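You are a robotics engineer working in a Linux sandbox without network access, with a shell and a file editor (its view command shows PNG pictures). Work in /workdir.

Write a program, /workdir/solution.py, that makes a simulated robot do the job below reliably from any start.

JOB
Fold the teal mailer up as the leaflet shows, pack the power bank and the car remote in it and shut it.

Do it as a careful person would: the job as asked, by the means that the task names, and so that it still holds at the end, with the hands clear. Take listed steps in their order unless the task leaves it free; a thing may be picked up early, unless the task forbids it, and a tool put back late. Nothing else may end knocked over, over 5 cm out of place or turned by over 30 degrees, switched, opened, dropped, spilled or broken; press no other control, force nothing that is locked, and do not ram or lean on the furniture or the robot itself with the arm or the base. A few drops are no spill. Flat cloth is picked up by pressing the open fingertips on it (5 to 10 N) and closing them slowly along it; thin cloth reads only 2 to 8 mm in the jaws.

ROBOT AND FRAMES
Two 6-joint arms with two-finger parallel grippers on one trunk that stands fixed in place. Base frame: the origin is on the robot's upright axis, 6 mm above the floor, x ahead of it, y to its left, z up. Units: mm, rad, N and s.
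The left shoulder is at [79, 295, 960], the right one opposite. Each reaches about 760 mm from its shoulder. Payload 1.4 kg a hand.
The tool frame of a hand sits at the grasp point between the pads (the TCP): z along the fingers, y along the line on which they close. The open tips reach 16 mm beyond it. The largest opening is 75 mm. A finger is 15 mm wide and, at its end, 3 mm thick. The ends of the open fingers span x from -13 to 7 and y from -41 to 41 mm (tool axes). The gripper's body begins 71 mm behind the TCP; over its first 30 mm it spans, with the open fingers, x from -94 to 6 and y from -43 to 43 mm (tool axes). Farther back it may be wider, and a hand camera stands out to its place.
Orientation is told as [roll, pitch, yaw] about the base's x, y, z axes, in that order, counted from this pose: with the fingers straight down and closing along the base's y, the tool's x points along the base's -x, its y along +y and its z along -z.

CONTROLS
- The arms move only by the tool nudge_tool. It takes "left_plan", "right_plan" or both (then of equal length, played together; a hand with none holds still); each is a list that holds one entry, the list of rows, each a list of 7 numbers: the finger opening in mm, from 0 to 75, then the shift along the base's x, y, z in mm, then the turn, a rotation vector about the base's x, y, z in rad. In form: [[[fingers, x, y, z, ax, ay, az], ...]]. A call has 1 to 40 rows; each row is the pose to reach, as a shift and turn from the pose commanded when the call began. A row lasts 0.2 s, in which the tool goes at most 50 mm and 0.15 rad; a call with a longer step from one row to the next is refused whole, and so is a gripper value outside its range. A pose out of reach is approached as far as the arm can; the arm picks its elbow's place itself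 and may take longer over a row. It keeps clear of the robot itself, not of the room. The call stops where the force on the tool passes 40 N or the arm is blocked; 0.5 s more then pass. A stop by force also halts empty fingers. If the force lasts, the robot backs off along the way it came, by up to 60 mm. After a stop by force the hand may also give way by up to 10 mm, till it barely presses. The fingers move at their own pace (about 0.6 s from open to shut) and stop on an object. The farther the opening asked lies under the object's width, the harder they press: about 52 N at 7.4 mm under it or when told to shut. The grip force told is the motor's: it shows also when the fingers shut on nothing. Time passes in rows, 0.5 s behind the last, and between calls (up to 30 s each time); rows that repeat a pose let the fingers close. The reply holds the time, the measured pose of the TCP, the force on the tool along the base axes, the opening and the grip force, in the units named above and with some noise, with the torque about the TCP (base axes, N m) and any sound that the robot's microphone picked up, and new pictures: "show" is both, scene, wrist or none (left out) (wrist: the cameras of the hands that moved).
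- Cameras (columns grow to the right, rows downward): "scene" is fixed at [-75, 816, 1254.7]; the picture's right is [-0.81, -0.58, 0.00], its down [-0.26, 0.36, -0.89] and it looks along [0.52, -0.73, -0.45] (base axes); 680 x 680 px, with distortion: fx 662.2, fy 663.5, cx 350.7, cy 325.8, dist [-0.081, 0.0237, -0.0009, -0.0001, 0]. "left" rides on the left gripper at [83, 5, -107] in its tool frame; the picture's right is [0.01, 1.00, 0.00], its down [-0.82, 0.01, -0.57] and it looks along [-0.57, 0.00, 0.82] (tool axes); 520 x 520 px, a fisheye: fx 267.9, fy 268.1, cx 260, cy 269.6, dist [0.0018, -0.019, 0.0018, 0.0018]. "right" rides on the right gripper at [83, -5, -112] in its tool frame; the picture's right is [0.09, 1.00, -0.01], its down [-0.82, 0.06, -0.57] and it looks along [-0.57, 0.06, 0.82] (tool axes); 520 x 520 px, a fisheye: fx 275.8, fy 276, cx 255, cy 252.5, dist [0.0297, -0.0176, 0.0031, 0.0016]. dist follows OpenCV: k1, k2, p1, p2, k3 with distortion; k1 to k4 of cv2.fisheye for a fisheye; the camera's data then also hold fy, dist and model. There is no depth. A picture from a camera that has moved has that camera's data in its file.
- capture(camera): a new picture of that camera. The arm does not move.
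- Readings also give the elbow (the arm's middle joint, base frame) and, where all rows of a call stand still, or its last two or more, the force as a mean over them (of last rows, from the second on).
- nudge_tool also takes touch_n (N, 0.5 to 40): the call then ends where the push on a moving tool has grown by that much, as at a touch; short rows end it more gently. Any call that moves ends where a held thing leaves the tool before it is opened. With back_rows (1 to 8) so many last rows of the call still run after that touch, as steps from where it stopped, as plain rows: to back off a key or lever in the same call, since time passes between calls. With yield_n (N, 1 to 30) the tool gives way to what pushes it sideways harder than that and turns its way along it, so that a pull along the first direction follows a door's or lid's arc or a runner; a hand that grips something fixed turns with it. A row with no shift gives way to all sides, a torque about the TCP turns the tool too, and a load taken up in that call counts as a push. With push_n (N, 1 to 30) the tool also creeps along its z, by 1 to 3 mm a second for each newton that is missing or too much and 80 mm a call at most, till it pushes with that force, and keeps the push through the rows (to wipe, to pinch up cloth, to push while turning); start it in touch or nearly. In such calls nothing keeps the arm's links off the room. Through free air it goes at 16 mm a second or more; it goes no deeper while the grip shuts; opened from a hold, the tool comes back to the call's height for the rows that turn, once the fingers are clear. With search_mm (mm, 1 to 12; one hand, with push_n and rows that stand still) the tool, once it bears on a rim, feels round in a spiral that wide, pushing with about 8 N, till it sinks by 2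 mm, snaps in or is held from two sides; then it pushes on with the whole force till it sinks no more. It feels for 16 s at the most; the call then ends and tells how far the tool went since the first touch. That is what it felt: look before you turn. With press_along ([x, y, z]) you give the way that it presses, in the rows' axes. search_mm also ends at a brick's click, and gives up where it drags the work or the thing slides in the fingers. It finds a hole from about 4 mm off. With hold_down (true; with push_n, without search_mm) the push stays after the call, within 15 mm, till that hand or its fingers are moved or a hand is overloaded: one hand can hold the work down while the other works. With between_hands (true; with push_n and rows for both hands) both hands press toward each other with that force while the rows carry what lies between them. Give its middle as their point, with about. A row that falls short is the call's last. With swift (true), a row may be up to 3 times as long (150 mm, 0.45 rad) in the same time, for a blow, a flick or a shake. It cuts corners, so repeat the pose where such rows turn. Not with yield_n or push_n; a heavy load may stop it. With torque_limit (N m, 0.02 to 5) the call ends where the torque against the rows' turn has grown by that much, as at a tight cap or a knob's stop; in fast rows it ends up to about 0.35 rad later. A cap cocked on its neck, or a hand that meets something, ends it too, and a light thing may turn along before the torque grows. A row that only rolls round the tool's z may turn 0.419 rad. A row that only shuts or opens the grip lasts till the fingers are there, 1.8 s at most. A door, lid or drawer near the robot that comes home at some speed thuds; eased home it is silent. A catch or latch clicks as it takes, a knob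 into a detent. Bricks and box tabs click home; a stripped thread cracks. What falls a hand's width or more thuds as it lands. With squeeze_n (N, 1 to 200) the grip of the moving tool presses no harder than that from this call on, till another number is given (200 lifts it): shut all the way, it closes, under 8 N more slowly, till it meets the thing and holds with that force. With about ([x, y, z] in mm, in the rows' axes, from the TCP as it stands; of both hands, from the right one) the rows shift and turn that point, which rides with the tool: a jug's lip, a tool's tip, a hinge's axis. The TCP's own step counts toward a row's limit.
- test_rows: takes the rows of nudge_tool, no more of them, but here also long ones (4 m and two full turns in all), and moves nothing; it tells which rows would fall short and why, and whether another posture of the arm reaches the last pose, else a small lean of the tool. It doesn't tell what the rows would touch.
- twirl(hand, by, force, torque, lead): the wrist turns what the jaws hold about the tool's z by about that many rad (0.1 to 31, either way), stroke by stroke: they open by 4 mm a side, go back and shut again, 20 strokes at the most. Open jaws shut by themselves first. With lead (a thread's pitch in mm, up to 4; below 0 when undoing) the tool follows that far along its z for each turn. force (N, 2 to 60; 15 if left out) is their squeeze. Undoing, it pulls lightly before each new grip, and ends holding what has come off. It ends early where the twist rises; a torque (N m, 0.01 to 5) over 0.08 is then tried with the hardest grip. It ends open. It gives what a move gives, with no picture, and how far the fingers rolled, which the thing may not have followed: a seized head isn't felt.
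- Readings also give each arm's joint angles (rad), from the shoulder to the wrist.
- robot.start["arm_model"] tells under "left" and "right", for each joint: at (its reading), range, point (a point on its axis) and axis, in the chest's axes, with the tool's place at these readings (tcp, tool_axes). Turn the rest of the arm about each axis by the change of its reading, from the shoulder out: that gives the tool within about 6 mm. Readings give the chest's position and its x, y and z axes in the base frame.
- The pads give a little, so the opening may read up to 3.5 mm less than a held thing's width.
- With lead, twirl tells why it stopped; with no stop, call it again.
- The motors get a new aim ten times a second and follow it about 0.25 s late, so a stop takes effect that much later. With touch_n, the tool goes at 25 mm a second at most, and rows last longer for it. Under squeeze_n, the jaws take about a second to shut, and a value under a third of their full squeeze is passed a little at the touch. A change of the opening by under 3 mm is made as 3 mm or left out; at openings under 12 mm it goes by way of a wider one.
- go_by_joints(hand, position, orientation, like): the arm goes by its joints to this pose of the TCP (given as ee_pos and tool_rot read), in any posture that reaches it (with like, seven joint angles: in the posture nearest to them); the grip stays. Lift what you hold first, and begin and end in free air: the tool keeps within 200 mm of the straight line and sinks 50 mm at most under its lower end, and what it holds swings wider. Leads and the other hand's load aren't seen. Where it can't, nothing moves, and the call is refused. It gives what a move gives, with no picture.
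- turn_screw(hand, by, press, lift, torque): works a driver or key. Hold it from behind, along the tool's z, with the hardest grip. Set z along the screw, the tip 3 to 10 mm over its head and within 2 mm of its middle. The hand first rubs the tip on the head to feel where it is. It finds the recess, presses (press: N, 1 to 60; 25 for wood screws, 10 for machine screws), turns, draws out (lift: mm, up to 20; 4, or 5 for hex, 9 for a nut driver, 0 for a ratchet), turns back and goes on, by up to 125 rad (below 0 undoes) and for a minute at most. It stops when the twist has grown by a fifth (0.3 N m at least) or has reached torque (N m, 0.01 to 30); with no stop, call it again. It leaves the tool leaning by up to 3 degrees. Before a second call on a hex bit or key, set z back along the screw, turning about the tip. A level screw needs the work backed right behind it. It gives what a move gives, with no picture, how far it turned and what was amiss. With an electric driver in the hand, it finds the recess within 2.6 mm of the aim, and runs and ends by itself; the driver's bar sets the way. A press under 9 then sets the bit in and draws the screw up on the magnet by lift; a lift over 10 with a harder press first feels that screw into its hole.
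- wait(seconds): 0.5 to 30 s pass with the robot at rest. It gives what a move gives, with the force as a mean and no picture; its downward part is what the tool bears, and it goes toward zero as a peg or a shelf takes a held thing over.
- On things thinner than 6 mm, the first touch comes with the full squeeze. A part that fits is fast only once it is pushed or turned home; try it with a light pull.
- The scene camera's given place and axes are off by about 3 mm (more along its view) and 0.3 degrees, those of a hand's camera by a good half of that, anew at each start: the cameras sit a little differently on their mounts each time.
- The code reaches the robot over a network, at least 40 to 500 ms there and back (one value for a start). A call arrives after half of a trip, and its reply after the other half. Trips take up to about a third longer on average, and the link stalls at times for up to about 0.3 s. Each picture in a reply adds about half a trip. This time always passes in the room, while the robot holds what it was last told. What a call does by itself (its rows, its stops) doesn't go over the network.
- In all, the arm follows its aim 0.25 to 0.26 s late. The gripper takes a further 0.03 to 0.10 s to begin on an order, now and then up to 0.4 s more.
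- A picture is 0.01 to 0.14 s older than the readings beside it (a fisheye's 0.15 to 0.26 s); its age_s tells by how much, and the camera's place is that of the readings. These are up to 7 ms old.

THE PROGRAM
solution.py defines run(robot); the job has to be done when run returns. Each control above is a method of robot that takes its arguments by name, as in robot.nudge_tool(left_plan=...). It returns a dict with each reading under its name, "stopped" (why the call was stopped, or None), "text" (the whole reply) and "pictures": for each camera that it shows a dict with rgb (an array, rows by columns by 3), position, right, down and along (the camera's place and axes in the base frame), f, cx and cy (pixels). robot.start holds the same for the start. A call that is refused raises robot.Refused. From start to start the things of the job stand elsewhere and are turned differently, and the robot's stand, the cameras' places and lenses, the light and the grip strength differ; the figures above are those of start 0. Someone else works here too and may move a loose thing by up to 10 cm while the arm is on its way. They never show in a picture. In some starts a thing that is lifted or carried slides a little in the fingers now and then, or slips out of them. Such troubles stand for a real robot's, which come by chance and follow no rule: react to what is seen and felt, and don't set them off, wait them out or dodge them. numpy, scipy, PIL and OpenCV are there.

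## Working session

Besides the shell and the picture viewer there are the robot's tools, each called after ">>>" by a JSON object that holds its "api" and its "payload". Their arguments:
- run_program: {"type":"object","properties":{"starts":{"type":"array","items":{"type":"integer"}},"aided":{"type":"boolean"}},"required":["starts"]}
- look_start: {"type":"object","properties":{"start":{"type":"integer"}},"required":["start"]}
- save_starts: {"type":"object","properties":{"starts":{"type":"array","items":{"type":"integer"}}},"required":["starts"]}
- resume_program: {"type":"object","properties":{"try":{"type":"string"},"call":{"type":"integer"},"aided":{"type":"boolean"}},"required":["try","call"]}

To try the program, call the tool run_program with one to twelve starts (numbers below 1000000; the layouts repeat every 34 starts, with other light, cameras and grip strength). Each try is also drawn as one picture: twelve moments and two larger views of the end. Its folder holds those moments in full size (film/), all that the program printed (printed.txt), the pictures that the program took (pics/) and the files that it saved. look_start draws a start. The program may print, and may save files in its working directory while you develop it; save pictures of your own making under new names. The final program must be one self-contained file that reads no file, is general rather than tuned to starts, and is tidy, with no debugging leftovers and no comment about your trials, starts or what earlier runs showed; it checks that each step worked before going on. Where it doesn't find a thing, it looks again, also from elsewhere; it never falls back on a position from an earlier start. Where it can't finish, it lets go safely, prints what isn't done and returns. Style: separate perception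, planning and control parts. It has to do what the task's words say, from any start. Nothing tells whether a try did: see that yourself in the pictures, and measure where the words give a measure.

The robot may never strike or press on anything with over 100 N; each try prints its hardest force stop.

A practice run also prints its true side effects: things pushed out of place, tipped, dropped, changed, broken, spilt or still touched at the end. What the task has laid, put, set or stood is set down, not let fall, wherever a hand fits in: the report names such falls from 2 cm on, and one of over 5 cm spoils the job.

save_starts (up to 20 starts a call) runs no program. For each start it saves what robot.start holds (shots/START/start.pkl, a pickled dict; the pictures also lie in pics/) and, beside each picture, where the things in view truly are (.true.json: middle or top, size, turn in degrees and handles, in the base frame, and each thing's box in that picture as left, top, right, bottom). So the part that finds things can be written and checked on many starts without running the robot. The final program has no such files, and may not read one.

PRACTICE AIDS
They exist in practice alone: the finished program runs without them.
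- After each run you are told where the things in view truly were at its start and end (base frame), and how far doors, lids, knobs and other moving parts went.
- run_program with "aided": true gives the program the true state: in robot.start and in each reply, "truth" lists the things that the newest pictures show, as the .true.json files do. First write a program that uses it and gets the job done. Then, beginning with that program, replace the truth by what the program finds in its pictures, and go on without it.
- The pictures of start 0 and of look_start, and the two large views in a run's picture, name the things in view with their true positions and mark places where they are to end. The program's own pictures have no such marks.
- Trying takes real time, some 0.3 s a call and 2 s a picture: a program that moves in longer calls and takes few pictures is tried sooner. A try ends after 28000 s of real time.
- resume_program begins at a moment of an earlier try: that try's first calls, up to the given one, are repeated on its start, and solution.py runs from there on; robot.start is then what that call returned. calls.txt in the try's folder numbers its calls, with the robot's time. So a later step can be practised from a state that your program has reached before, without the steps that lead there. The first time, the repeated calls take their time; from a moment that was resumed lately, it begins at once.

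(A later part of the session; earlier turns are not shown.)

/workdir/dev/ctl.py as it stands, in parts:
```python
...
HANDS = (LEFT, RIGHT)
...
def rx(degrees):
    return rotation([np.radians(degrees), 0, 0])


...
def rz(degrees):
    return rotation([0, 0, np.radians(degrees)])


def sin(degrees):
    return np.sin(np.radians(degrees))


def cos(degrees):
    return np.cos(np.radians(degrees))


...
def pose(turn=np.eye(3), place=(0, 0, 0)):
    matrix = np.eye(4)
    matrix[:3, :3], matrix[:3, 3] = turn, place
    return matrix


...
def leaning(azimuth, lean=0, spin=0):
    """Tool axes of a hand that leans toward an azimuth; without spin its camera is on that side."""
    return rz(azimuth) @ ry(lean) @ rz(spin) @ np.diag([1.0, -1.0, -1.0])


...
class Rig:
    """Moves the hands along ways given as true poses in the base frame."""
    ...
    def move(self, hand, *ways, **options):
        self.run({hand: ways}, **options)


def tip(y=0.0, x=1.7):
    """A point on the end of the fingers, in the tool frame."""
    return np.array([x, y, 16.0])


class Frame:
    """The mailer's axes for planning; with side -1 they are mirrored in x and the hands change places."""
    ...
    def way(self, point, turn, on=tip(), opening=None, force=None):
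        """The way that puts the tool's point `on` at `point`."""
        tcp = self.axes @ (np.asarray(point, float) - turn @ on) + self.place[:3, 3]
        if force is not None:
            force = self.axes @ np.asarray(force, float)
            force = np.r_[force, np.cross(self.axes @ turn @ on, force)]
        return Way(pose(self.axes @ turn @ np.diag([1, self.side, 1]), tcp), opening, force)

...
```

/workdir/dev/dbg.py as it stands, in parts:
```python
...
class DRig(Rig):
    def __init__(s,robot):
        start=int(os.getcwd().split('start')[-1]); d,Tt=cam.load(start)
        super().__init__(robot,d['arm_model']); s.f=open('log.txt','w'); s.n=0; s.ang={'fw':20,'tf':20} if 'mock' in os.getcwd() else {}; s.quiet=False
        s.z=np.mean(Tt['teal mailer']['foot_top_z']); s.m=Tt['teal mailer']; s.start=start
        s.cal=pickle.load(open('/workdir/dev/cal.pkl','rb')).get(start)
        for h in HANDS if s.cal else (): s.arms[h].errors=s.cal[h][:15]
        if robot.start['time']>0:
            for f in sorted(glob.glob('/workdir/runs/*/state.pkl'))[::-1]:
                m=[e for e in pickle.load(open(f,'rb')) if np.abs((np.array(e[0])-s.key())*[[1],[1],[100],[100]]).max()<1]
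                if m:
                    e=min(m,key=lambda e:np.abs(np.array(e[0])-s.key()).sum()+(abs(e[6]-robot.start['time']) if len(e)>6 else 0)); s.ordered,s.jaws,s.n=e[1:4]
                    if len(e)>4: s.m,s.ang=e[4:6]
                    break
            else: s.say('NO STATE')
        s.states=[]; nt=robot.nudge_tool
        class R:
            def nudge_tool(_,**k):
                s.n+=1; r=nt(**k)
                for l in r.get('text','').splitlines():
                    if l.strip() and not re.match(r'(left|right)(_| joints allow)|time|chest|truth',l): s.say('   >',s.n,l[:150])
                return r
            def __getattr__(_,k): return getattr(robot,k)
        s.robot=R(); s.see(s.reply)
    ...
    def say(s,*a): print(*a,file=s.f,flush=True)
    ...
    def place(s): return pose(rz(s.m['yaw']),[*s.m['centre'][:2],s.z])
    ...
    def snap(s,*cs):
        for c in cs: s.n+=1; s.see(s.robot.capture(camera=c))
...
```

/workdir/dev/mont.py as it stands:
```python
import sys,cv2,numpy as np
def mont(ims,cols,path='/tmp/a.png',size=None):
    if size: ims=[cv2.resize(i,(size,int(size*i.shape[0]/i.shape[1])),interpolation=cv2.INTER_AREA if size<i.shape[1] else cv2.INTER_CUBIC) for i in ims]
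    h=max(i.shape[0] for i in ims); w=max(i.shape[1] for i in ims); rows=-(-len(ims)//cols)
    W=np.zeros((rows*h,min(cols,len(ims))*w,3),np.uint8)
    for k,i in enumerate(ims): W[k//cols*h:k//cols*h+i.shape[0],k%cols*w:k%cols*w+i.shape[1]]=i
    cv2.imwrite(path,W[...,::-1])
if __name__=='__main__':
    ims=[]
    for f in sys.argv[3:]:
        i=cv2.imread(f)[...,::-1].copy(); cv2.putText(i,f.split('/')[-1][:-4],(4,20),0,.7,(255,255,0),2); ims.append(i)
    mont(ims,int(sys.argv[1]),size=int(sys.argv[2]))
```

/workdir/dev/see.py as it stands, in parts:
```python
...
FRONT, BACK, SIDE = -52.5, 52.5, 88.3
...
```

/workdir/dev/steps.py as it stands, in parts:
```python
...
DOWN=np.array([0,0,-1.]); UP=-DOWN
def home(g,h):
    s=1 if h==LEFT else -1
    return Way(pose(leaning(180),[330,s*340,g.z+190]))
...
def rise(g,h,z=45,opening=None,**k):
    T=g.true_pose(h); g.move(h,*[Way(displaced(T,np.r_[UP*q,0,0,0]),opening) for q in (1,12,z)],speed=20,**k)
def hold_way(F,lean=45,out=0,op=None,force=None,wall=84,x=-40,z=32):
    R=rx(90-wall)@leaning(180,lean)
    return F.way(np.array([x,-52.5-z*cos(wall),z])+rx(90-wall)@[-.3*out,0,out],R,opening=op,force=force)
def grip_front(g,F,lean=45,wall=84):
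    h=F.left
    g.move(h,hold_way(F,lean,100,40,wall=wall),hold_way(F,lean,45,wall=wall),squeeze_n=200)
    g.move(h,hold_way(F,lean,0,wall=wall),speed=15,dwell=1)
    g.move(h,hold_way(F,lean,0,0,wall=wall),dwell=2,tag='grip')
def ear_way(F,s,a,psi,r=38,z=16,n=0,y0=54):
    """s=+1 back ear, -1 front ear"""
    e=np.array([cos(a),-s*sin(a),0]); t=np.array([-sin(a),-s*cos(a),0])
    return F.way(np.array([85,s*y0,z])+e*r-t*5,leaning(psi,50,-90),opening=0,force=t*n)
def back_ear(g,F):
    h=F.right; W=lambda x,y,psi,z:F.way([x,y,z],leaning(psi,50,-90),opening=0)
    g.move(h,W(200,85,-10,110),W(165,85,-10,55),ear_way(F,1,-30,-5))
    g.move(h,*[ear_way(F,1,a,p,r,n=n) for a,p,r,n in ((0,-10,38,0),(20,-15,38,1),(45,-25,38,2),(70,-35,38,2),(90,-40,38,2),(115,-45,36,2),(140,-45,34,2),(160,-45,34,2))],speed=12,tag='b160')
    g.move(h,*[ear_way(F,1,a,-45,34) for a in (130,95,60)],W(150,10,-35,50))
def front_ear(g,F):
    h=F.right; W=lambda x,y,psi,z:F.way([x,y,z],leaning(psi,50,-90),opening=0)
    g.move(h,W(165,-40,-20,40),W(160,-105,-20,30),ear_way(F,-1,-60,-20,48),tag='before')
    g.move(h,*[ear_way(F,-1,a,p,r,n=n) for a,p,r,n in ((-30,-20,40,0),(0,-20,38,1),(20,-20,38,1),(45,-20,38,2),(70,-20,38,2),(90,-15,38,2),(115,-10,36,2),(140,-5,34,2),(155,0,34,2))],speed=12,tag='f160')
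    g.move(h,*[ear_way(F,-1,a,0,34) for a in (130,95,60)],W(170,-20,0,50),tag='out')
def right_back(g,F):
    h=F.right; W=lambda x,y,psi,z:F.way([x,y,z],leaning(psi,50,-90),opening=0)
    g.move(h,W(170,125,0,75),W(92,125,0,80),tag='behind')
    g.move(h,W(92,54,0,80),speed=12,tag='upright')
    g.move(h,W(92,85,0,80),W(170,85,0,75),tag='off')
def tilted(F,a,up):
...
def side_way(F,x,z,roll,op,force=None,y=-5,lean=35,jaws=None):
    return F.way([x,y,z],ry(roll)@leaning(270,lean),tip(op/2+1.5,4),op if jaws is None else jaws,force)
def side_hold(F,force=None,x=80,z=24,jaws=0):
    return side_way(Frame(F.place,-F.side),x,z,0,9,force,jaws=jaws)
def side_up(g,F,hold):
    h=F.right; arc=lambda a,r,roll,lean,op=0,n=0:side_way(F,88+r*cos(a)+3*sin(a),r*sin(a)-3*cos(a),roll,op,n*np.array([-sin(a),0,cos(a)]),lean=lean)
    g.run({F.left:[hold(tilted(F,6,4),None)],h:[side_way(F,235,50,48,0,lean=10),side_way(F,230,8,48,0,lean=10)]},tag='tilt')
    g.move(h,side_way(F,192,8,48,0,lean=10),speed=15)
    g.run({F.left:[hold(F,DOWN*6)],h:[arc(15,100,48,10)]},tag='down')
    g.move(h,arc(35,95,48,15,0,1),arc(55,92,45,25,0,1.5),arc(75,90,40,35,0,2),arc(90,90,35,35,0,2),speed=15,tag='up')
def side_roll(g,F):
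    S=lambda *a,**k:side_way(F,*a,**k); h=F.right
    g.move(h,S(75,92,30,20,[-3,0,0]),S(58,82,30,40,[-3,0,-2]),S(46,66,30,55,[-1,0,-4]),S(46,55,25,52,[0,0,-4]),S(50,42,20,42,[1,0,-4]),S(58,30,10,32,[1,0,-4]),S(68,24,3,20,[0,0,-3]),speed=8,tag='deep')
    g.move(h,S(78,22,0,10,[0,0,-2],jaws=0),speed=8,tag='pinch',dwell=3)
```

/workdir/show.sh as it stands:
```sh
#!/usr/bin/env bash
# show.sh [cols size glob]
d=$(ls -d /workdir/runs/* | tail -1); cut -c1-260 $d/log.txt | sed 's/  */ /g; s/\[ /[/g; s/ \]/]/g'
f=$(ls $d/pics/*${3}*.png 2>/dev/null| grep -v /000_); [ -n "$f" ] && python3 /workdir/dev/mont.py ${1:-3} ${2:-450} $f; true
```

View /tmp/a.png

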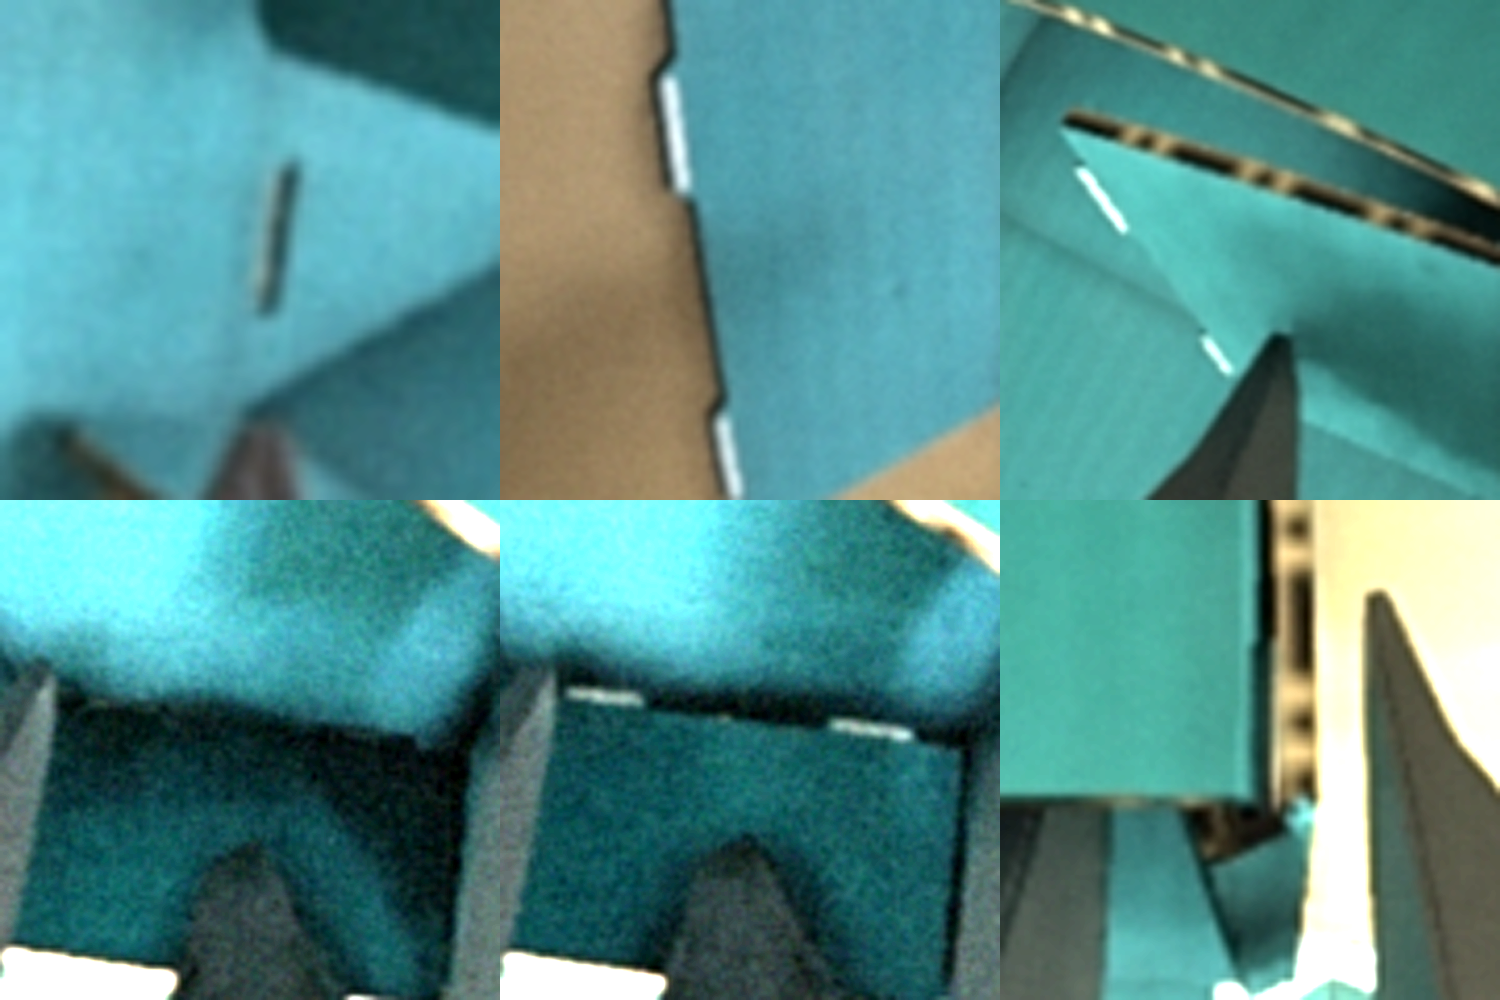

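```bash
cd /workdir; cat > solution.py <<'EOF'
import sys; sys.path.insert(0,'/workdir/dev')
from dbg import *
from steps import *
def run(robot):
  g=DRig(robot); L,R=HANDS
  try:
    F=Frame(g.place(),-1); h=L; G=Frame(g.place())
    S=lambda *a,**k:side_way(F,*a,**k)
    g.move(h,S(78,62,35,22,[0,0,-6],lean=20),S(81,61,35,18,[-2,0,-10],lean=5,y=0),S(81,61,35,18,[-2,0,-16],lean=5,y=0),speed=6,tag='corner')
    g.move(R,hold_way(F,45,0,25,wall=89),dwell=2); g.move(R,hold_way(F,45,70),tag='off')
    P=lambda x,z,f=None:G.way([x,-5,z],leaning(-35,40,-60),opening=0,force=f)
    g.move(R,P(30,110),P(-40,80),tag='over')
    for w in ((-42,45,[-1,0,-3]),(-52,27,[-3,0,-2]),(-66,17,[-3,0,0]),(-72,15,[-3,0,0]),(-78,14,[-5,0,0])): g.move(R,P(*w),speed=8,tag=str(w[:2]))
    g.snap(L,R)
    g.move(R,P(-40,25),tag='back')
  except Halted as e: g.say('HALT',e)
EOF
python dev/mock.py 46:107
```

```text
mock ok, 17 s [] ['9 (-78, 14) r e[-13 ', '12 back r e[0 0 0] F']
```

>>> {"api": "resume_program", "payload": {"try": "046_start27", "call": 107, "aided": true}}

```text
start 27: the program ran to its end; ended at 262 s after 12 calls; force stops 0; side effects: post box left side is still touched; post box left inner is still touched; post box left dust is still touched; picture: runs/048_start27/film.png
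truly, at the start (base frame, mm): teal mailer middle [452.0, -17.0, 734.0], turned -91.0 degrees; power bank middle [521.0, 287.0, 740.0], turned -98.0 degrees; teal mailer inside top [456.0, -17.0, 735.0], turned -91.0 degrees; car remote middle [495.0, -349.0, 741.0], turned -1.0 degrees; teal mailer left front ear middle [373.0, 91.0, 734.0], turned to -0.0 degrees (shut 90.0, open 0.0); teal mailer front wall middle [371.0, -17.0, 734.0], turned to 0.0 degrees (shut 90.0, open 0.0); teal mailer left outer wall middle [453.0, 100.0, 734.0], turned to -0.0 degrees (shut 90.0, open 0.0); teal mailer left wall top middle [454.0, 132.0, 734.0], turned to 0.0 degrees (shut 90.0, open 0.0); teal mailer right front ear middle [371.0, -124.0, 734.0], turned to -0.0 degrees (shut 90.0, open 0.0); teal mailer left inner wall middle [454.0, 164.0, 734.0], turned to 0.0 degrees (shut 90.0, open 0.0); teal mailer right outer wall middle [451.0, -135.0, 734.0], turned to -0.0 degrees (shut 90.0, open 0.0); teal mailer right wall top middle [451.0, -167.0, 734.0], turned to 0.0 degrees (shut 90.0, open 0.0); teal mailer right inner wall middle [450.0, -199.0, 734.0], turned to 0.0 degrees (shut 90.0, open 0.0); teal mailer left back ear middle [533.0, 90.0, 734.0], turned to 0.0 degrees (shut 90.0, open 0.0); teal mailer back wall middle [534.0, -18.0, 734.0], turned to -0.0 degrees (shut 90.0, open 0.0); teal mailer right back ear middle [531.0, -126.0, 734.0], turned to 0.0 degrees (shut 90.0, open 0.0)
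truly, at the end (base frame, mm): teal mailer middle [414.0, 13.0, 735.0], turned -97.0 degrees; power bank middle [521.0, 287.0, 740.0], turned -98.0 degrees; teal mailer inside top [418.0, 12.0, 737.0], turned -97.0 degrees; car remote middle [495.0, -349.0, 741.0], turned -1.0 degrees; teal mailer left wall top middle [425.0, 100.0, 793.0], turned to 76.4 degrees (shut 90.0, open 0.0); teal mailer left outer wall middle [425.0, 102.0, 763.0], turned to 88.2 degrees (shut 90.0, open 0.0); teal mailer left inner wall middle [423.0, 81.0, 770.0], turned to 73.1 degrees (shut 90.0, open 0.0); teal mailer left front ear middle [393.0, 102.0, 763.0], turned to 89.2 degrees (shut 90.0, open 0.0); teal mailer left back ear middle [459.0, 93.0, 765.0], turned to 89.1 degrees (shut 90.0, open 0.0); teal mailer front wall middle [359.0, 20.0, 764.0], turned to 85.4 degrees (shut 90.0, open 0.0); teal mailer back wall middle [471.0, 6.0, 764.0], turned to 80.7 degrees (shut 90.0, open 0.0); teal mailer left lid wing middle [502.0, 102.0, 840.0], turned to -4.4 degrees (shut 90.0, open 0.0); teal mailer right front ear middle [371.0, -69.0, 766.0], turned to 85.9 degrees (shut 90.0, open 0.0); teal mailer lid middle [488.0, 5.0, 842.0], turned to -4.8 degrees (shut 90.0, open 0.0); teal mailer right back ear middle [437.0, -78.0, 768.0], turned to 82.6 degrees (shut 90.0, open 0.0); teal mailer right outer wall middle [399.0, -104.0, 738.0], turned to 0.6 degrees (shut 90.0, open 0.0)
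truly, parts that move: teal mailer left front ear turns from 90 (shut) to 0 (open) degrees: -0 at the start, -0 to 90.3 on the way, 89.2 at the end; teal mailer front wall turns from 90 (shut) to 0 (open) degrees: 0 at the start, 0 to 89.4 on the way, 85.4 at the end; teal mailer left outer wall turns from 90 (shut) to 0 (open) degrees: -0 at the start, -0 to 90.5 on the way, 88.2 at the end; teal mailer left wall top turns from 90 (shut) to 0 (open) degrees: 0 at the start, 0 to 82.8 on the way, 76.4 at the end; teal mailer right front ear turns from 90 (shut) to 0 (open) degrees: -0 at the start, -0 to 85.9 on the way, 85.9 at the end; teal mailer left inner wall turns from 90 (shut) to 0 (open) degrees: 0 at the start, 0 to 91.4 on the way, 73.1 at the end; teal mailer right outer wall turns from 90 (shut) to 0 (open) degrees: -0 at the start, -0 to 0.9 on the way, 0.6 at the end; teal mailer right wall top turns from 90 (shut) to 0 (open) degrees: 0 at the start, 0 to 0.1 on the way, 0.1 at the end
```

```bash
cd /workdir; bash show.sh 2 600
```

```text
108 corner l e[0 -5 -3] F[2 -2 12] o18/4 |422 1 734 y-89 t0| rbe=83 rfe=86 bw=80 tf=18 llw=-9 lbe=88 fw=89 low=85 lwt=83 lfe=89 liw=18
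110 off r e[-1 0 -2] F[-1 2 -1] o24/0 |422 1 734 y-89 t0| l=-6 fw=86
111 over r e[1 -1 2] F[2 -3 0] o0/41 |422 1 734 y-89 t0|
112 (-42, 45) r e[1 -2 0] F[0 0 1] o0/40 |421 2 734 y-90 t0| lwt=78 liw=37
113 (-52, 27) r e[-3 -3 1] F[3 -3 2] o0/41 |416 7 734 y-94 t0| llw=-5 low=88 liw=59
114 (-66, 17) r e[-4 -2 4] F[3 -2 1] o0/41 |414 11 735 y-97 t1| liw=75
115 (-72, 15) r e[-4 -1 3] F[3 -1 1] o0/40 |413 12 736 y-97 t1| liw=81
116 (-78, 14) r e[-8 -1 6] F[4 -1 3] o0/41 |413 13 736 y-98 t2| liw=91
119 back r e[1 -2 0] F[-2 2 -1] o0/41 |414 13 735 y-97 t1| liw=73
```

```bash
cd /workdir
cat runs/036_start27/solution.py | sed -n 5,20p
python - <<'EOF'
s=open('dev/steps.py').read()
s=s.replace("W(170,125,0,75),W(92,125,0,80)","W(170,122,-14,75),W(92,122,-14,80)").replace("W(92,54,0,80),speed","W(92,54,-8,80),speed").replace("W(92,85,0,80),W(170,85,0,75)","W(92,85,-8,80),W(170,85,-8,75)")
s=s.replace("W(200,85,-10,110),W(165,85,-10,55),ear_way(F,1,-30,-5))","W(200,100,-10,110),W(165,100,-10,55),ear_way(F,1,-60,-8,46))").replace("((0,-10,38,0),(20,-15,38,1)","((-30,-5,38,0),(0,-10,38,0),(20,-15,38,1)")
open('dev/steps.py','w').write(s)
EOF
cat > solution.py <<'EOF'
import sys; sys.path.insert(0,'/workdir/dev')
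from dbg import *
from steps import *
def run(robot):
  g=DRig(robot); L,R=HANDS
  try:
    F=Frame(g.place()); RP=lambda b:rx(-b)@leaning(180,5)
    arc=lambda a,b,r=46,n=0,t=None:F.way([20,BACK+r*cos(a),r*sin(a)],RP(b),tip(-3),force=n*np.array([0,-sin(t or a),cos(t or a)]))
    for a,n in ((165,17),(168,20),(170,23),(170,26)):
      if g.ang['bw']<155: g.move(L,arc(a,15,48,n,155),speed=8,tag='arc%d'%n,dwell=2)
    g.move(L,arc(140,40,48,2),arc(120,45),arc(100,48),arc(80,48),arc(60,48),arc(30,48,130),speed=15,tag='off')
    rise(g,R); g.move(R,F.way([170,-130,130],leaning(240,30)),home(g,R))
    F=Frame(g.place())
    g.move(L,F.way([-60,170,200],leaning(170,15)),F.way([-80,100,245],leaning(170,25)),F.way([-90,-30,245],leaning(170,30)))
    grip_front(g,F,25)
    y0=g.m['yaw']; c0=np.array(g.m['centre'][:2])
    Fs=[Frame(pose(rz(y0+(-90-y0)*u),[*(c0+(np.array([410,0])-c0)*u),g.z])) for u in np.linspace(0,1,8)]
    g.move(L,*[hold_way(f,25,3) for f in Fs],hold_way(Fs[-1],25,0,force=DOWN*6),turn=.08,tag='turn')
    if 'mock' in os.getcwd(): g.place=lambda:Fs[-1].place
    F=Frame(g.place()); back_ear(g,F); front_ear(g,F)
    g.move(L,hold_way(F,25,0,30),dwell=2); g.move(L,hold_way(F,25,60),home(g,L),tag='off')
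    F=Frame(g.place(),-1)
    g.move(R,F.way([-120,-60,150],leaning(200,40)))
    grip_front(g,F,45); back_ear(g,F); front_ear(g,F); right_back(g,F); side_up(g,F,lambda f,force:hold_way(f,45,wall=89,force=force))
  except Halted as e: g.say('HALT',e)
EOF
sed -i "s/s.ang={'fw':20,'tf':20} if/s.ang={'fw':20,'tf':20,'bw':0} if/" dev/dbg.py
python dev/mock.py 36:67 402 -65 -7
```

```text
  g=DRig(robot); L,R=HANDS
  try:
    F=Frame(g.place()); RH=leaning(260,35,10); RP=lambda b:rx(-b)@leaning(180,5); P=np.array([190,0,1.5])
    g.run({R:[F.way([100,-150,100],RH,tip(0,7),0),F.way(P+UP*60,RH,tip(0,7)),F.way(P+UP*15,RH,tip(0,7))],L:[F.way([30,290,60],RP(20),tip(),0),F.way([30,280,15],RP(48),tip(),0)]},dwell=1)
    g.move(R,F.way(P,RH,tip(0,7)),F.way(P,RH,tip(0,7),force=DOWN*16),speed=6,tag='hold')
    arc=lambda a,b,r=46,n=0:F.way([20,BACK+r*cos(a),r*sin(a)],RP(b),tip(-3),force=n*np.array([0,-sin(a),cos(a)]))
    g.move(L,F.way([30,272,6],RP(48),tip(-3)),F.way([30,253,6],RP(48),tip(-3)),speed=8,tag='under')
    g.move(L,*[arc(*a) for a in ((10,48,196),(25,48,188),(45,45,182),(65,45,170),(85,45,150),(100,45,140),(115,45,135),(135,45,130))],speed=15,tag='long',show='scene')
    for a in ((138,45,90),(140,40,48,3),(150,30,48,6),(160,25,48,10),(165,20,48,14)): g.move(L,arc(*a),speed=8,tag='arc%d'%a[0],dwell=2,show='scene' if a[0] in (140,165) else 'none')
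    g.move(L,arc(140,30),arc(110,48),arc(80,48),arc(50,48,60),arc(30,48,130),speed=15,tag='off',show='scene')
  except Halted as e: g.say('HALT',e)
mock ok, 92 s [] ['36 down r e[ 9 -5 -8', '37 up l e[5 0 3] F[ ']
```

>>> {"api": "resume_program", "payload": {"try": "036_start27", "call": 67, "aided": true}}

```text
start 27: the program ran to its end; ended at 244 s after 36 calls; force stops 0; side effects: post box front is still touched; post box left inner is still touched; picture: runs/049_start27/film.png
truly, at the start (base frame, mm): teal mailer middle [452.0, -17.0, 734.0], turned -91.0 degrees; power bank middle [521.0, 287.0, 740.0], turned -98.0 degrees; teal mailer inside top [456.0, -17.0, 735.0], turned -91.0 degrees; car remote middle [495.0, -349.0, 741.0], turned -1.0 degrees; teal mailer left front ear middle [373.0, 91.0, 734.0], turned to -0.0 degrees (shut 90.0, open 0.0); teal mailer front wall middle [371.0, -17.0, 734.0], turned to 0.0 degrees (shut 90.0, open 0.0); teal mailer left outer wall middle [453.0, 100.0, 734.0], turned to -0.0 degrees (shut 90.0, open 0.0); teal mailer left wall top middle [454.0, 132.0, 734.0], turned to 0.0 degrees (shut 90.0, open 0.0); teal mailer right front ear middle [371.0, -124.0, 734.0], turned to -0.0 degrees (shut 90.0, open 0.0); teal mailer left inner wall middle [454.0, 164.0, 734.0], turned to 0.0 degrees (shut 90.0, open 0.0); teal mailer right outer wall middle [451.0, -135.0, 734.0], turned to -0.0 degrees (shut 90.0, open 0.0); teal mailer right wall top middle [451.0, -167.0, 734.0], turned to 0.0 degrees (shut 90.0, open 0.0); teal mailer right inner wall middle [450.0, -199.0, 734.0], turned to 0.0 degrees (shut 90.0, open 0.0); teal mailer left back ear middle [533.0, 90.0, 734.0],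 turned to 0.0 degrees (shut 90.0, open 0.0); teal mailer back wall middle [534.0, -18.0, 734.0], turned to -0.0 degrees (shut 90.0, open 0.0); teal mailer right back ear middle [531.0, -126.0, 734.0], turned to 0.0 degrees (shut 90.0, open 0.0)
truly, at the end (base frame, mm): teal mailer middle [411.0, 2.0, 734.0], turned -89.0 degrees; power bank middle [521.0, 287.0, 740.0], turned -98.0 degrees; teal mailer inside top [415.0, 2.0, 735.0], turned -89.0 degrees; teal mailer left inner wall middle [410.0, 94.0, 827.0], turned to 5.1 degrees (shut 90.0, open 0.0); teal mailer left wall top middle [410.0, 96.0, 795.0], turned to 6.1 degrees (shut 90.0, open 0.0); teal mailer right front ear middle [383.0, -87.0, 762.0], turned to 82.0 degrees (shut 90.0, open 0.0); teal mailer front wall middle [359.0, 1.0, 762.0], turned to 89.3 degrees (shut 90.0, open 0.0); teal mailer left outer wall middle [410.0, 93.0, 763.0], turned to 83.5 degrees (shut 90.0, open 0.0); teal mailer left front ear middle [380.0, 86.0, 762.0], turned to 88.9 degrees (shut 90.0, open 0.0); teal mailer left lid wing middle [485.0, 101.0, 841.0], turned to 1.3 degrees (shut 90.0, open 0.0); teal mailer left back ear middle [446.0, 88.0, 766.0], turned to 87.6 degrees (shut 90.0, open 0.0); teal mailer right outer wall middle [413.0, -116.0, 734.0], turned to 0.9 degrees (shut 90.0, open 0.0); teal mailer right back ear middle [449.0, -88.0, 766.0], turned to 76.7 degrees (shut 90.0, open 0.0); teal mailer right wall top middle [414.0, -148.0, 735.0], turned to 0.4 degrees (shut 90.0, open 0.0); teal mailer back wall middle [470.0, 3.0, 762.0], turned to 77.6 degrees (shut 90.0, open 0.0); teal mailer lid middle [487.0, 3.0, 840.0], turned to 0.8 degrees (shut 90.0, open 0.0)
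truly, parts that move: teal mailer left front ear turns from 90 (shut) to 0 (open) degrees: -0 at the start, -34 to 162.4 on the way, 88.9 at the end; teal mailer front wall turns from 90 (shut) to 0 (open) degrees: 0 at the start, 0 to 89.3 on the way, 89.3 at the end; teal mailer left outer wall turns from 90 (shut) to 0 (open) degrees: -0 at the start, -0 to 83.5 on the way, 83.5 at the end; teal mailer left wall top turns from 90 (shut) to 0 (open) degrees: 0 at the start, 0 to 6.5 on the way, 6.1 at the end; teal mailer right front ear turns from 90 (shut) to 0 (open) degrees: -0 at the start, -33.3 to 161.7 on the way, 82 at the end; teal mailer left inner wall turns from 90 (shut) to 0 (open) degrees: 0 at the start, 0 to 5.7 on the way, 5.1 at the end; teal mailer right outer wall turns from 90 (shut) to 0 (open) degrees: -0 at the start, -0.1 to 5.4 on the way, 0.9 at the end; teal mailer right wall top turns from 90 (shut) to 0 (open) degrees: 0 at the start, -0.1 to 0.4 on the way, 0.4 at the end
```

```bash
cd /workdir; bash show.sh 2 600
```

```text
68 arc17 l e[-1 4 7] F[2 9 22] o0/41 |402 -65 734 y-7 t0| bw=150 rbe=-32 fw=84 rfe=-33 lbe=-32 tf=18
69 arc20 l e[-1 -4 7] F[0 8 23] o0/41 |402 -75 734 y-4 t0| bw=152 rbe=-41 fw=81 lbe=-41
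70 arc23 l e[-1 -5 6] F[-1 9 23] o0/42 |402 -75 734 y-4 t0| bw=156 l=-6 rbe=-54 fw=79 lbe=-54
71 off l e[-2 1 -1] F[-1 0 0] o0/41 |402 -75 734 y-4 t0| bw=91 l=-0 rbe=-27 lbe=-27
77 grip l e[1 2 1] F[-1 2 0] o2/54 |402 -74 734 y-4 t0| bw=89 fw=84 lfe=-33
78 turn l e[0 -3 0] F[-1 0 11] o2/54 |410 5 734 y-89 t0| bw=86
80 b160 r e[-1 4 4] F[1 -1 2] o0/40 |410 5 734 y-89 t0| bw=77 rbe=165
82 before r e[-1 -3 3] F[1 -1 3] o0/39 |411 6 734 y-89 t0| rbe=83
83 f160 r e[-1 -3 1] F[1 -1 1] o0/40 |411 6 734 y-89 t0| rfe=162
84 out r e[0 0 0] F[-1 -2 2] o0/40 |412 6 734 y-89 t0| rbe=77 rfe=82
86 off l e[-1 -1 0] F[0 -2 -1] o30/0 |412 6 734 y-89 t0|
90 grip r e[-1 2 0] F[0 -1 1] o2/55 |414 6 734 y-89 t0| lbe=-26
92 b160 l e[1 3 3] F[-1 -2 1] o0/41 |416 5 734 y-89 t0| bw=74 lbe=154
94 before l e[-1 1 2] F[-2 -3 3] o0/42 |416 4 734 y-89 t0| lbe=78
95 f160 l e[2 -2 1] F[0 -1 2] o0/41 |415 5 734 y-89 t0| lfe=162
96 out l e[-1 -2 0] F[0 -1 -2] o0/41 |415 5 734 y-89 t0| bw=69 lbe=66 lfe=83
97 behind l e[2 -1 -2] F[1 4 -2] o0/41 |415 5 734 y-89 t0|
98 upright l e[0 1 -1] F[-1 5 -2] o0/41 |415 5 734 y-89 t0| bw=93 llw=5
99 off l e[-1 0 1] F[0 0 -1] o0/41 |414 5 734 y-89 t0| llw=1
100 tilt r e[1 2 -1] F[-1 -1 0] o2/54 l e[-2 0 0] F[-1 -1 1] o0/41 |413 6 745 y-88 t6| bw=91 row=5 fw=88
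102 down r e[4 -1 -1] F[4 1 7] o2/55 l e[-3 0 -2] F[-2 2 -2] o0/41 |411 1 734 y-89 t0| bw=88 row=1 fw=89 low=11 lwt=6 liw=6
103 up l e[1 1 2] F[-2 0 -1] o0/41 |411 2 734 y-89 t0| bw=78 lbe=88 low=83 lfe=89
```

```bash
cd /workdir; cat > solution.py <<'EOF'
import sys; sys.path.insert(0,'/workdir/dev')
from dbg import *
from steps import *
def run(robot):
  g=DRig(robot); L,R=HANDS
  try:
    F=Frame(g.place(),-1); h=L; G=Frame(g.place())
    S=lambda *a,**k:side_way(F,*a,**k)
    arc=lambda a,r,roll,lean,op=0,n=0:side_way(F,88+r*cos(a)+3*sin(a),r*sin(a)-3*cos(a),roll,op,n*np.array([-sin(a),0,cos(a)]),lean=lean)
    g.move(h,arc(97,70,35,35,0,3),speed=10,tag='more')
    g.move(h,arc(75,90,40,35),arc(55,92,45,25),arc(30,95,48,15),arc(22,140,48,15),F.way([220,110,65],leaning(-14,50,-90)),tag='rest')
    right_back(g,F)
    g.move(h,F.way([220,85,65],leaning(-14,50,-90)),arc(22,140,48,15),arc(30,95,48,15))
    g.move(h,arc(55,92,45,25,0,1),arc(75,90,40,35,0,1.5),arc(90,90,35,35,0,2),speed=15,tag='up')
    for w in ((86,76,35,10,[-5,0,-1]),(78,70,35,20,[-6,0,-4]),(73,64,35,28,[-4,0,-8]),(72,59,35,28,[-2,0,-11]),(72,56,35,28,[0,0,-13]),(66,50,28,32,[1,0,-8]),(64,38,15,30,[1,0,-5]),(68,30,0,24,[0,0,-3]),(74,26,-4,19,None),(79,22,-4,14,None),(81,18,-4,10,[0,0,-5]),(81,12,-2,7,[0,0,-15])):
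        g.move(h,S(*w),speed=6,tag=str(w[:2]),dwell=1)
    g.move(h,S(68,20,-5,34),tag='open',dwell=3)
  except Halted as e: g.say('HALT',e)
EOF
python dev/mock.py 49:103
```

```text
mock ok, 34 s [] ['19 (81, 12) l e[-13 ', '20 open l e[0 0 0] F']
```

>>> {"api": "resume_program", "payload": {"try": "049_start27", "call": 103, "aided": true}}

```text
start 27: the program ran to its end; ended at 278 s after 20 calls; force stops 0; side effects: post box front is still touched; picture: runs/050_start27/film.png
truly, at the start (base frame, mm): teal mailer middle [452.0, -17.0, 734.0], turned -91.0 degrees; power bank middle [521.0, 287.0, 740.0], turned -98.0 degrees; teal mailer inside top [456.0, -17.0, 735.0], turned -91.0 degrees; car remote middle [495.0, -349.0, 741.0], turned -1.0 degrees; teal mailer left front ear middle [373.0, 91.0, 734.0], turned to -0.0 degrees (shut 90.0, open 0.0); teal mailer front wall middle [371.0, -17.0, 734.0], turned to 0.0 degrees (shut 90.0, open 0.0); teal mailer left outer wall middle [453.0, 100.0, 734.0], turned to -0.0 degrees (shut 90.0, open 0.0); teal mailer left wall top middle [454.0, 132.0, 734.0], turned to 0.0 degrees (shut 90.0, open 0.0); teal mailer right front ear middle [371.0, -124.0, 734.0], turned to -0.0 degrees (shut 90.0, open 0.0); teal mailer left inner wall middle [454.0, 164.0, 734.0], turned to 0.0 degrees (shut 90.0, open 0.0); teal mailer right outer wall middle [451.0, -135.0, 734.0], turned to -0.0 degrees (shut 90.0, open 0.0); teal mailer right wall top middle [451.0, -167.0, 734.0], turned to 0.0 degrees (shut 90.0, open 0.0); teal mailer right inner wall middle [450.0, -199.0, 734.0], turned to 0.0 degrees (shut 90.0, open 0.0); teal mailer left back ear middle [533.0, 90.0, 734.0],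 turned to 0.0 degrees (shut 90.0, open 0.0); teal mailer back wall middle [534.0, -18.0, 734.0], turned to -0.0 degrees (shut 90.0, open 0.0); teal mailer right back ear middle [531.0, -126.0, 734.0], turned to 0.0 degrees (shut 90.0, open 0.0)
truly, at the end (base frame, mm): teal mailer middle [412.0, 3.0, 734.0], turned -89.0 degrees; power bank middle [521.0, 287.0, 740.0], turned -98.0 degrees; teal mailer inside top [416.0, 3.0, 735.0], turned -89.0 degrees; car remote middle [495.0, -349.0, 741.0], turned -1.0 degrees; teal mailer left inner wall middle [411.0, 85.0, 764.0], turned to 96.1 degrees (shut 90.0, open 0.0); teal mailer left outer wall middle [411.0, 92.0, 763.0], turned to 89.5 degrees (shut 90.0, open 0.0); teal mailer left wall top middle [411.0, 88.0, 792.0], turned to 83.1 degrees (shut 90.0, open 0.0); teal mailer left back ear middle [440.0, 89.0, 762.0], turned to 89.4 degrees (shut 90.0, open 0.0); teal mailer right front ear middle [383.0, -85.0, 762.0], turned to 82.0 degrees (shut 90.0, open 0.0); teal mailer front wall middle [359.0, 2.0, 762.0], turned to 89.0 degrees (shut 90.0, open 0.0); teal mailer right back ear middle [444.0, -87.0, 762.0], turned to 76.7 degrees (shut 90.0, open 0.0); teal mailer right outer wall middle [414.0, -114.0, 734.0], turned to 0.7 degrees (shut 90.0, open 0.0); teal mailer left lid wing middle [463.0, 102.0, 843.0], turned to 1.2 degrees (shut 90.0, open 0.0); teal mailer back wall middle [465.0, 4.0, 763.0], turned to 89.5 degrees (shut 90.0, open 0.0); teal mailer right wall top middle [414.0, -147.0, 735.0], turned to 0.4 degrees (shut 90.0, open 0.0); teal mailer lid middle [465.0, 4.0, 843.0], turned to 0.8 degrees (shut 90.0, open 0.0)
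truly, parts that move: teal mailer left front ear turns from 90 (shut) to 0 (open) degrees: -0 at the start, -34 to 162.4 on the way, 89.4 at the end; teal mailer front wall turns from 90 (shut) to 0 (open) degrees: 0 at the start, 0 to 89.3 on the way, 89 at the end; teal mailer left outer wall turns from 90 (shut) to 0 (open) degrees: -0 at the start, -0 to 90.6 on the way, 89.5 at the end; teal mailer left wall top turns from 90 (shut) to 0 (open) degrees: 0 at the start, 0 to 98.3 on the way, 83.1 at the end; teal mailer right front ear turns from 90 (shut) to 0 (open) degrees: -0 at the start, -33.3 to 161.7 on the way, 82 at the end; teal mailer left inner wall turns from 90 (shut) to 0 (open) degrees: 0 at the start, 0 to 98.5 on the way, 96.1 at the end; teal mailer right outer wall turns from 90 (shut) to 0 (open) degrees: -0 at the start, -0.1 to 5.4 on the way, 0.7 at the end; teal mailer right wall top turns from 90 (shut) to 0 (open) degrees: 0 at the start, -0.1 to 0.4 on the way, 0.4 at the end
```

```bash
cd /workdir; bash show.sh 2 600
```

```text
104 more l e[0 5 3] F[-6 -1 4] o0/42 |411 2 734 y-89 t0| bw=78 rbe=77 fw=89 rfe=82 lbe=91 tf=18 low=91 lfe=91 lwt=15 liw=8
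105 rest l e[-1 2 -1] F[1 -4 2] o0/41 |411 2 734 y-89 t0| lfe=85 lwt=2 liw=1
106 behind l e[0 -1 -1] F[-1 0 -1] o0/42 |411 2 734 y-89 t0| lbe=78 low=43
107 upright l e[-1 1 -2] F[0 -2 0] o0/41 |411 2 734 y-89 t0| bw=93 lbe=88 llw=4 low=40
108 off l e[-1 1 0] F[1 -2 1] o0/42 |411 2 734 y-89 t0| bw=91 lbe=86 llw=1
110 up l e[2 -1 1] F[-1 1 -2] o0/42 |411 2 734 y-89 t0| lbe=89 low=89 lfe=89
111 (86, 76) l e[4 1 3] F[-4 -2 2] o10/0 |411 2 734 y-89 t0| lwt=14 liw=9
112 (78, 70) l e[5 0 5] F[-3 0 6] o20/0 |412 2 734 y-89 t0| lwt=38 liw=11
113 (73, 64) l e[4 -1 2] F[0 0 6] o27/2 |412 2 734 y-89 t0| lwt=66
114 (72, 59) l e[-1 -4 -3] F[-1 0 11] o27/2 |412 2 734 y-89 t0| low=86 lwt=94 liw=15
115 (72, 56) l e[-3 -5 -4] F[1 0 9] o27/3 |412 2 734 y-89 t0| lwt=90 liw=38
116 (66, 50) l e[-3 -6 -6] F[2 0 4] o31/1 |411 3 734 y-89 t0| low=88 lwt=98 liw=41
117 (64, 38) l e[-2 -4 -3] F[1 0 3] o31/1 |411 3 734 y-89 t0| liw=48
118 (68, 30) l e[1 -3 -2] F[-1 -2 0] o24/2 |411 3 734 y-89 t0| liw=58
119 (74, 26) l e[5 -1 1] F[-2 -3 6] o21/17 |412 2 734 y-90 t0| low=90 lwt=93 liw=67
120 (79, 22) l e[6 0 4] F[-4 -6 16] o18/32 |413 2 734 y-90 t0| lbe=94 lfe=94 lwt=85 liw=79
 > 121 heard: click, click
121 (81, 18) l e[1 -2 -4] F[-2 -4 6] o9/45 |413 2 734 y-90 t0| lbe=90 lfe=90 lwt=82 liw=98
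122 (81, 12) l e[-2 -10 -4] F[-1 -4 20] o9/29 |412 3 734 y-89 t0|
123 open l e[0 0 -2] F[-1 1 -1] o34/0 |412 3 734 y-89 t0| liw=96
```

```bash
cd /workdir
python - <<'EOF'
s=open('dev/steps.py').read()
a=s.index('def side_roll')
s=s[:a]+'''def side_roll(g,F):
    S=lambda *a,**k:side_way(F,*a,**k); h=F.right
    g.move(h,*[S(*w) for w in ((86,76,35,10,[-5,0,-1]),(78,70,35,20,[-6,0,-4]),(73,64,35,28,[-4,0,-8]),(72,59,35,28,[-2,0,-10]))],speed=6,tag='top',dwell=1)
    g.move(h,*[S(*w) for w in ((60,50,28,38,[1,0,-6]),(58,38,15,36,[1,0,-4]),(64,26,3,28,[0,0,-2]),(70,20,-3,22,None))],speed=8,tag='deep')
    g.move(h,S(78,18,-2,10,[0,0,-3],jaws=0),speed=8,tag='pinch',dwell=4)
def lid_way(F,out=0,op=None,x=-67,z=115,force=None):
    R=leaning(180,70); return F.way(np.array([x,52.5,z])-R[:,2]*out,R,opening=op,force=force)
def wing_way(F,a,psi,r=38,n=0):
    e=np.array([cos(a),-sin(a),0]); t=np.array([-sin(a),-cos(a),0])
    return F.way(np.array([77.5,52.5,112])+e*r-t*5,leaning(psi,65,-90),opening=0,force=t*n)
def wing(g,F):
    h=F.right; W=lambda x,y,psi,z=112:F.way([x,y,z],leaning(psi,65,-90),opening=0)
    g.move(h,W(170,82,-10),wing_way(F,-30,-8))
    g.move(h,*[wing_way(F,*a) for a in ((0,-10,38,1),(20,-15,38,3),(45,-25,38,3),(70,-35,38,3),(90,-40,38,3),(115,-45,36,3),(140,-50,35,3),(160,-55,35,3),(180,-55,35,4))],speed=12,tag='w180',dwell=2)
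    g.move(h,*[wing_way(F,a,-45,34) for a in (130,95,60)],W(150,10,-35),tag='wout')
def tuck_way(F,a,roll,r=42,n=0,x=45):
    e=np.array([0,-sin(a),cos(a)]); t=np.array([0,-cos(a),-sin(a)])
    return F.way(np.array([x,52.5,160])+e*r-t*4,rx(roll)@leaning(0,55),opening=0,force=t*n)
'''
open('dev/steps.py','w').write(s)
EOF
cat > solution.py <<'EOF'
import sys; sys.path.insert(0,'/workdir/dev')
from dbg import *
from steps import *
def run(robot):
  g=DRig(robot); L,R=HANDS
  try:
    F=Frame(g.place(),-1); G=Frame(g.place())
    g.move(L,side_hold(G,jaws=30),speed=8); g.move(L,side_hold(G),dwell=3)
    g.move(R,hold_way(F,45,0,25,wall=89),dwell=2); g.move(R,hold_way(F,45,70),F.way([-170,-50,110],leaning(190,45)),G.way([190,0,90],leaning(0,50,-90),opening=0),tag='off')
    side_up(g,G,side_hold); side_roll(g,G)
    g.run({L:[side_hold(G,jaws=30)],R:[side_hold(F,jaws=30)]},dwell=2,tag='open')
    g.run({L:[side_way(F,70,75,0,30,y=-45),side_way(F,150,110,30,30,y=-30)],R:[side_way(G,70,75,0,30,y=-45),side_way(G,150,110,30,30,y=-30)]},tag='out'); g.snap(L)
    F=Frame(g.place(),-1); G=Frame(g.place())
    g.move(L,lid_way(G,110,50),lid_way(G,70)); g.move(L,lid_way(G),speed=15); g.move(L,lid_way(G,op=0,force=DOWN*3),dwell=3,tag='lid')
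    g.move(R,G.way([170,0,220],leaning(-10,55),opening=0),tuck_way(G,-15,0,x=130),tuck_way(G,-15,0),tag='tuck0')
    g.move(R,*[tuck_way(G,a,b,n=n) for a,b,n in ((15,0,2),(40,10,4),(65,25,4),(90,40,4),(115,55,4),(140,70,4))],speed=12,tag='tuck140',dwell=1)
    g.move(R,*[tuck_way(G,a,b) for a,b in ((110,50),(80,30),(50,15))],tuck_way(G,50,10,x=170),tag='tout')
    wing(g,G); g.snap(R,'scene')
  except Halted as e: g.say('HALT',e)
EOF
python dev/mock.py 50:123
```

```text
mock ok, 57 s [] ['22 w180 r e[ 4 10  7', '23 wout r e[0 0 0] F']
```

>>> {"api": "resume_program", "payload": {"try": "050_start27", "call": 123, "aided": true}}

```text
start 27: the program ran to its end; ended at 336 s after 25 calls; force stops 0; side effects: post box lid is still touched; post box left dust is still touched; picture: runs/051_start27/film.png
truly, at the start (base frame, mm): teal mailer middle [452.0, -17.0, 734.0], turned -91.0 degrees; power bank middle [521.0, 287.0, 740.0], turned -98.0 degrees; teal mailer inside top [456.0, -17.0, 735.0], turned -91.0 degrees; car remote middle [495.0, -349.0, 741.0], turned -1.0 degrees; teal mailer left front ear middle [373.0, 91.0, 734.0], turned to -0.0 degrees (shut 90.0, open 0.0); teal mailer front wall middle [371.0, -17.0, 734.0], turned to 0.0 degrees (shut 90.0, open 0.0); teal mailer left outer wall middle [453.0, 100.0, 734.0], turned to -0.0 degrees (shut 90.0, open 0.0); teal mailer left wall top middle [454.0, 132.0, 734.0], turned to 0.0 degrees (shut 90.0, open 0.0); teal mailer right front ear middle [371.0, -124.0, 734.0], turned to -0.0 degrees (shut 90.0, open 0.0); teal mailer left inner wall middle [454.0, 164.0, 734.0], turned to 0.0 degrees (shut 90.0, open 0.0); teal mailer right outer wall middle [451.0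, -135.0, 734.0], turned to -0.0 degrees (shut 90.0, open 0.0); teal mailer right wall top middle [451.0, -167.0, 734.0], turned to 0.0 degrees (shut 90.0, open 0.0); teal mailer right inner wall middle [450.0, -199.0, 734.0], turned to 0.0 degrees (shut 90.0, open 0.0); teal mailer left back ear middle [533.0, 90.0, 734.0], turned to 0.0 degrees (shut 90.0, open 0.0); teal mailer back wall middle [534.0, -18.0, 734.0], turned to -0.0 degrees (shut 90.0, open 0.0); teal mailer right back ear middle [531.0, -126.0, 734.0], turned to 0.0 degrees (shut 90.0, open 0.0)
truly, at the end (base frame, mm): teal mailer middle [416.0, 8.0, 734.0], turned -85.0 degrees; power bank middle [521.0, 287.0, 740.0], turned -98.0 degrees; teal mailer inside top [420.0, 9.0, 735.0], turned -85.0 degrees; car remote middle [495.0, -349.0, 741.0], turned -1.0 degrees; teal mailer left lid wing middle [462.0, 111.0, 843.0], turned to -1.8 degrees (shut 90.0, open 0.0); teal mailer left wall top middle [409.0, 93.0, 792.0], turned to 83.8 degrees (shut 90.0, open 0.0); teal mailer lid middle [470.0, 13.0, 843.0], turned to 1.4 degrees (shut 90.0, open 0.0); teal mailer left back ear middle [439.0, 96.0, 762.0], turned to 89.4 degrees (shut 90.0, open 0.0); teal mailer right lid wing middle [456.0, -66.0, 843.0], turned to 88.0 degrees (shut 90.0, open 0.0); teal mailer right wall top middle [424.0, -77.0, 793.0], turned to 70.1 degrees (shut 90.0, open 0.0); teal mailer left inner wall middle [409.0, 89.0, 764.0], turned to 95.4 degrees (shut 90.0, open 0.0); teal mailer tuck flap middle [449.0, 11.0, 907.0], turned to 59.1 degrees (shut 90.0, open 0.0); teal mailer left outer wall middle [408.0, 96.0, 763.0], turned to 89.5 degrees (shut 90.0, open 0.0); teal mailer right outer wall middle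 [424.0, -80.0, 763.0], turned to 89.6 degrees (shut 90.0, open 0.0); teal mailer right inner wall middle [423.0, -71.0, 766.0], turned to 105.2 degrees (shut 90.0, open 0.0); teal mailer right front ear middle [394.0, -79.0, 762.0], turned to 89.5 degrees (shut 90.0, open 0.0)
truly, parts that move: teal mailer left front ear turns from 90 (shut) to 0 (open) degrees: -0 at the start, -0 to 94.4 on the way, 89.4 at the end; teal mailer front wall turns from 90 (shut) to 0 (open) degrees: 0 at the start, 0 to 89.3 on the way, 89 at the end; teal mailer left outer wall turns from 90 (shut) to 0 (open) degrees: -0 at the start, -0 to 90.6 on the way, 89.5 at the end; teal mailer left wall top turns from 90 (shut) to 0 (open) degrees: 0 at the start, 0 to 98.3 on the way, 83.8 at the end; teal mailer right front ear turns from 90 (shut) to 0 (open) degrees: -0 at the start, -0 to 89.6 on the way, 89.5 at the end; teal mailer left inner wall turns from 90 (shut) to 0 (open) degrees: 0 at the start, 0 to 98.5 on the way, 95.4 at the end; teal mailer right outer wall turns from 90 (shut) to 0 (open) degrees: -0 at the start, -0 to 90.1 on the way, 89.6 at the end; teal mailer right wall top turns from 90 (shut) to 0 (open) degrees: 0 at the start, 0 to 98.3 on the way, 70.1 at the end
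```

```bash
cd /workdir; bash show.sh 3 500
```

```text
127 off r e[0 -1 0] F[0 -1 0] o0/42 |412 3 734 y-89 t0| bw=90 rbe=77 fw=89 rfe=82 lbe=90 tf=18 low=90 lfe=90 lwt=84 liw=97
128 tilt l e[-1 0 -2] F[1 -1 -2] o9/54 r e[-2 0 0] F[0 1 -1] o0/41 |411 5 744 y-89 t5|
130 down l e[-2 -2 -2] F[-2 -2 6] o9/54 r e[0 -1 0] F[2 1 -2] o0/41 |411 6 735 y-89 t1| riw=6 rwt=7 row=12
131 up r e[-2 0 1] F[1 3 -2] o0/42 |411 8 734 y-89 t1| row=83 rbe=89 rfe=89
132 top r e[0 -2 -2] F[1 0 8] o28/2 |411 10 734 y-89 t0| riw=8 rwt=96 row=86
133 deep r e[-7 3 3] F[1 -1 0] o22/3 |411 9 734 y-89 t0| riw=62 rwt=98 row=89
134 pinch r e[-5 5 5] F[1 -3 9] o8/54 |413 10 734 y-88 t0| riw=108 rwt=73
135 open l e[-1 1 0] F[0 0 0] o30/0 r e[0 1 0] F[0 1 0] o30/0 |412 10 734 y-88 t0| rwt=70
136 out l e[-1 0 -2] F[0 0 1] o30/0 r e[2 0 -1] F[0 0 1] o30/0 |412 10 734 y-88 t0|
140 lid l e[-3 0 -3] F[-1 0 2] o2/54 |410 9 734 y-87 t0| bw=88 l=2
141 tuck0 r e[-2 0 3] F[1 -3 -1] o0/39 |410 9 734 y-87 t0|
142 tuck140 r e[0 5 20] F[1 -1 7] o0/39 |404 9 738 y-87 t5| l=6 tf=116
143 tout r e[0 0 2] F[0 -3 -1] o0/39 |406 9 736 y-87 t3| l=4 tf=59
145 w180 r e[3 4 5] F[0 -3 2] o0/39 |417 8 734 y-84 t0| riw=105 l=2 rlw=170 llw=-2
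146 wout r e[2 -2 -1] F[-2 -2 1] o0/39 |416 8 734 y-85 t0| rlw=88
```

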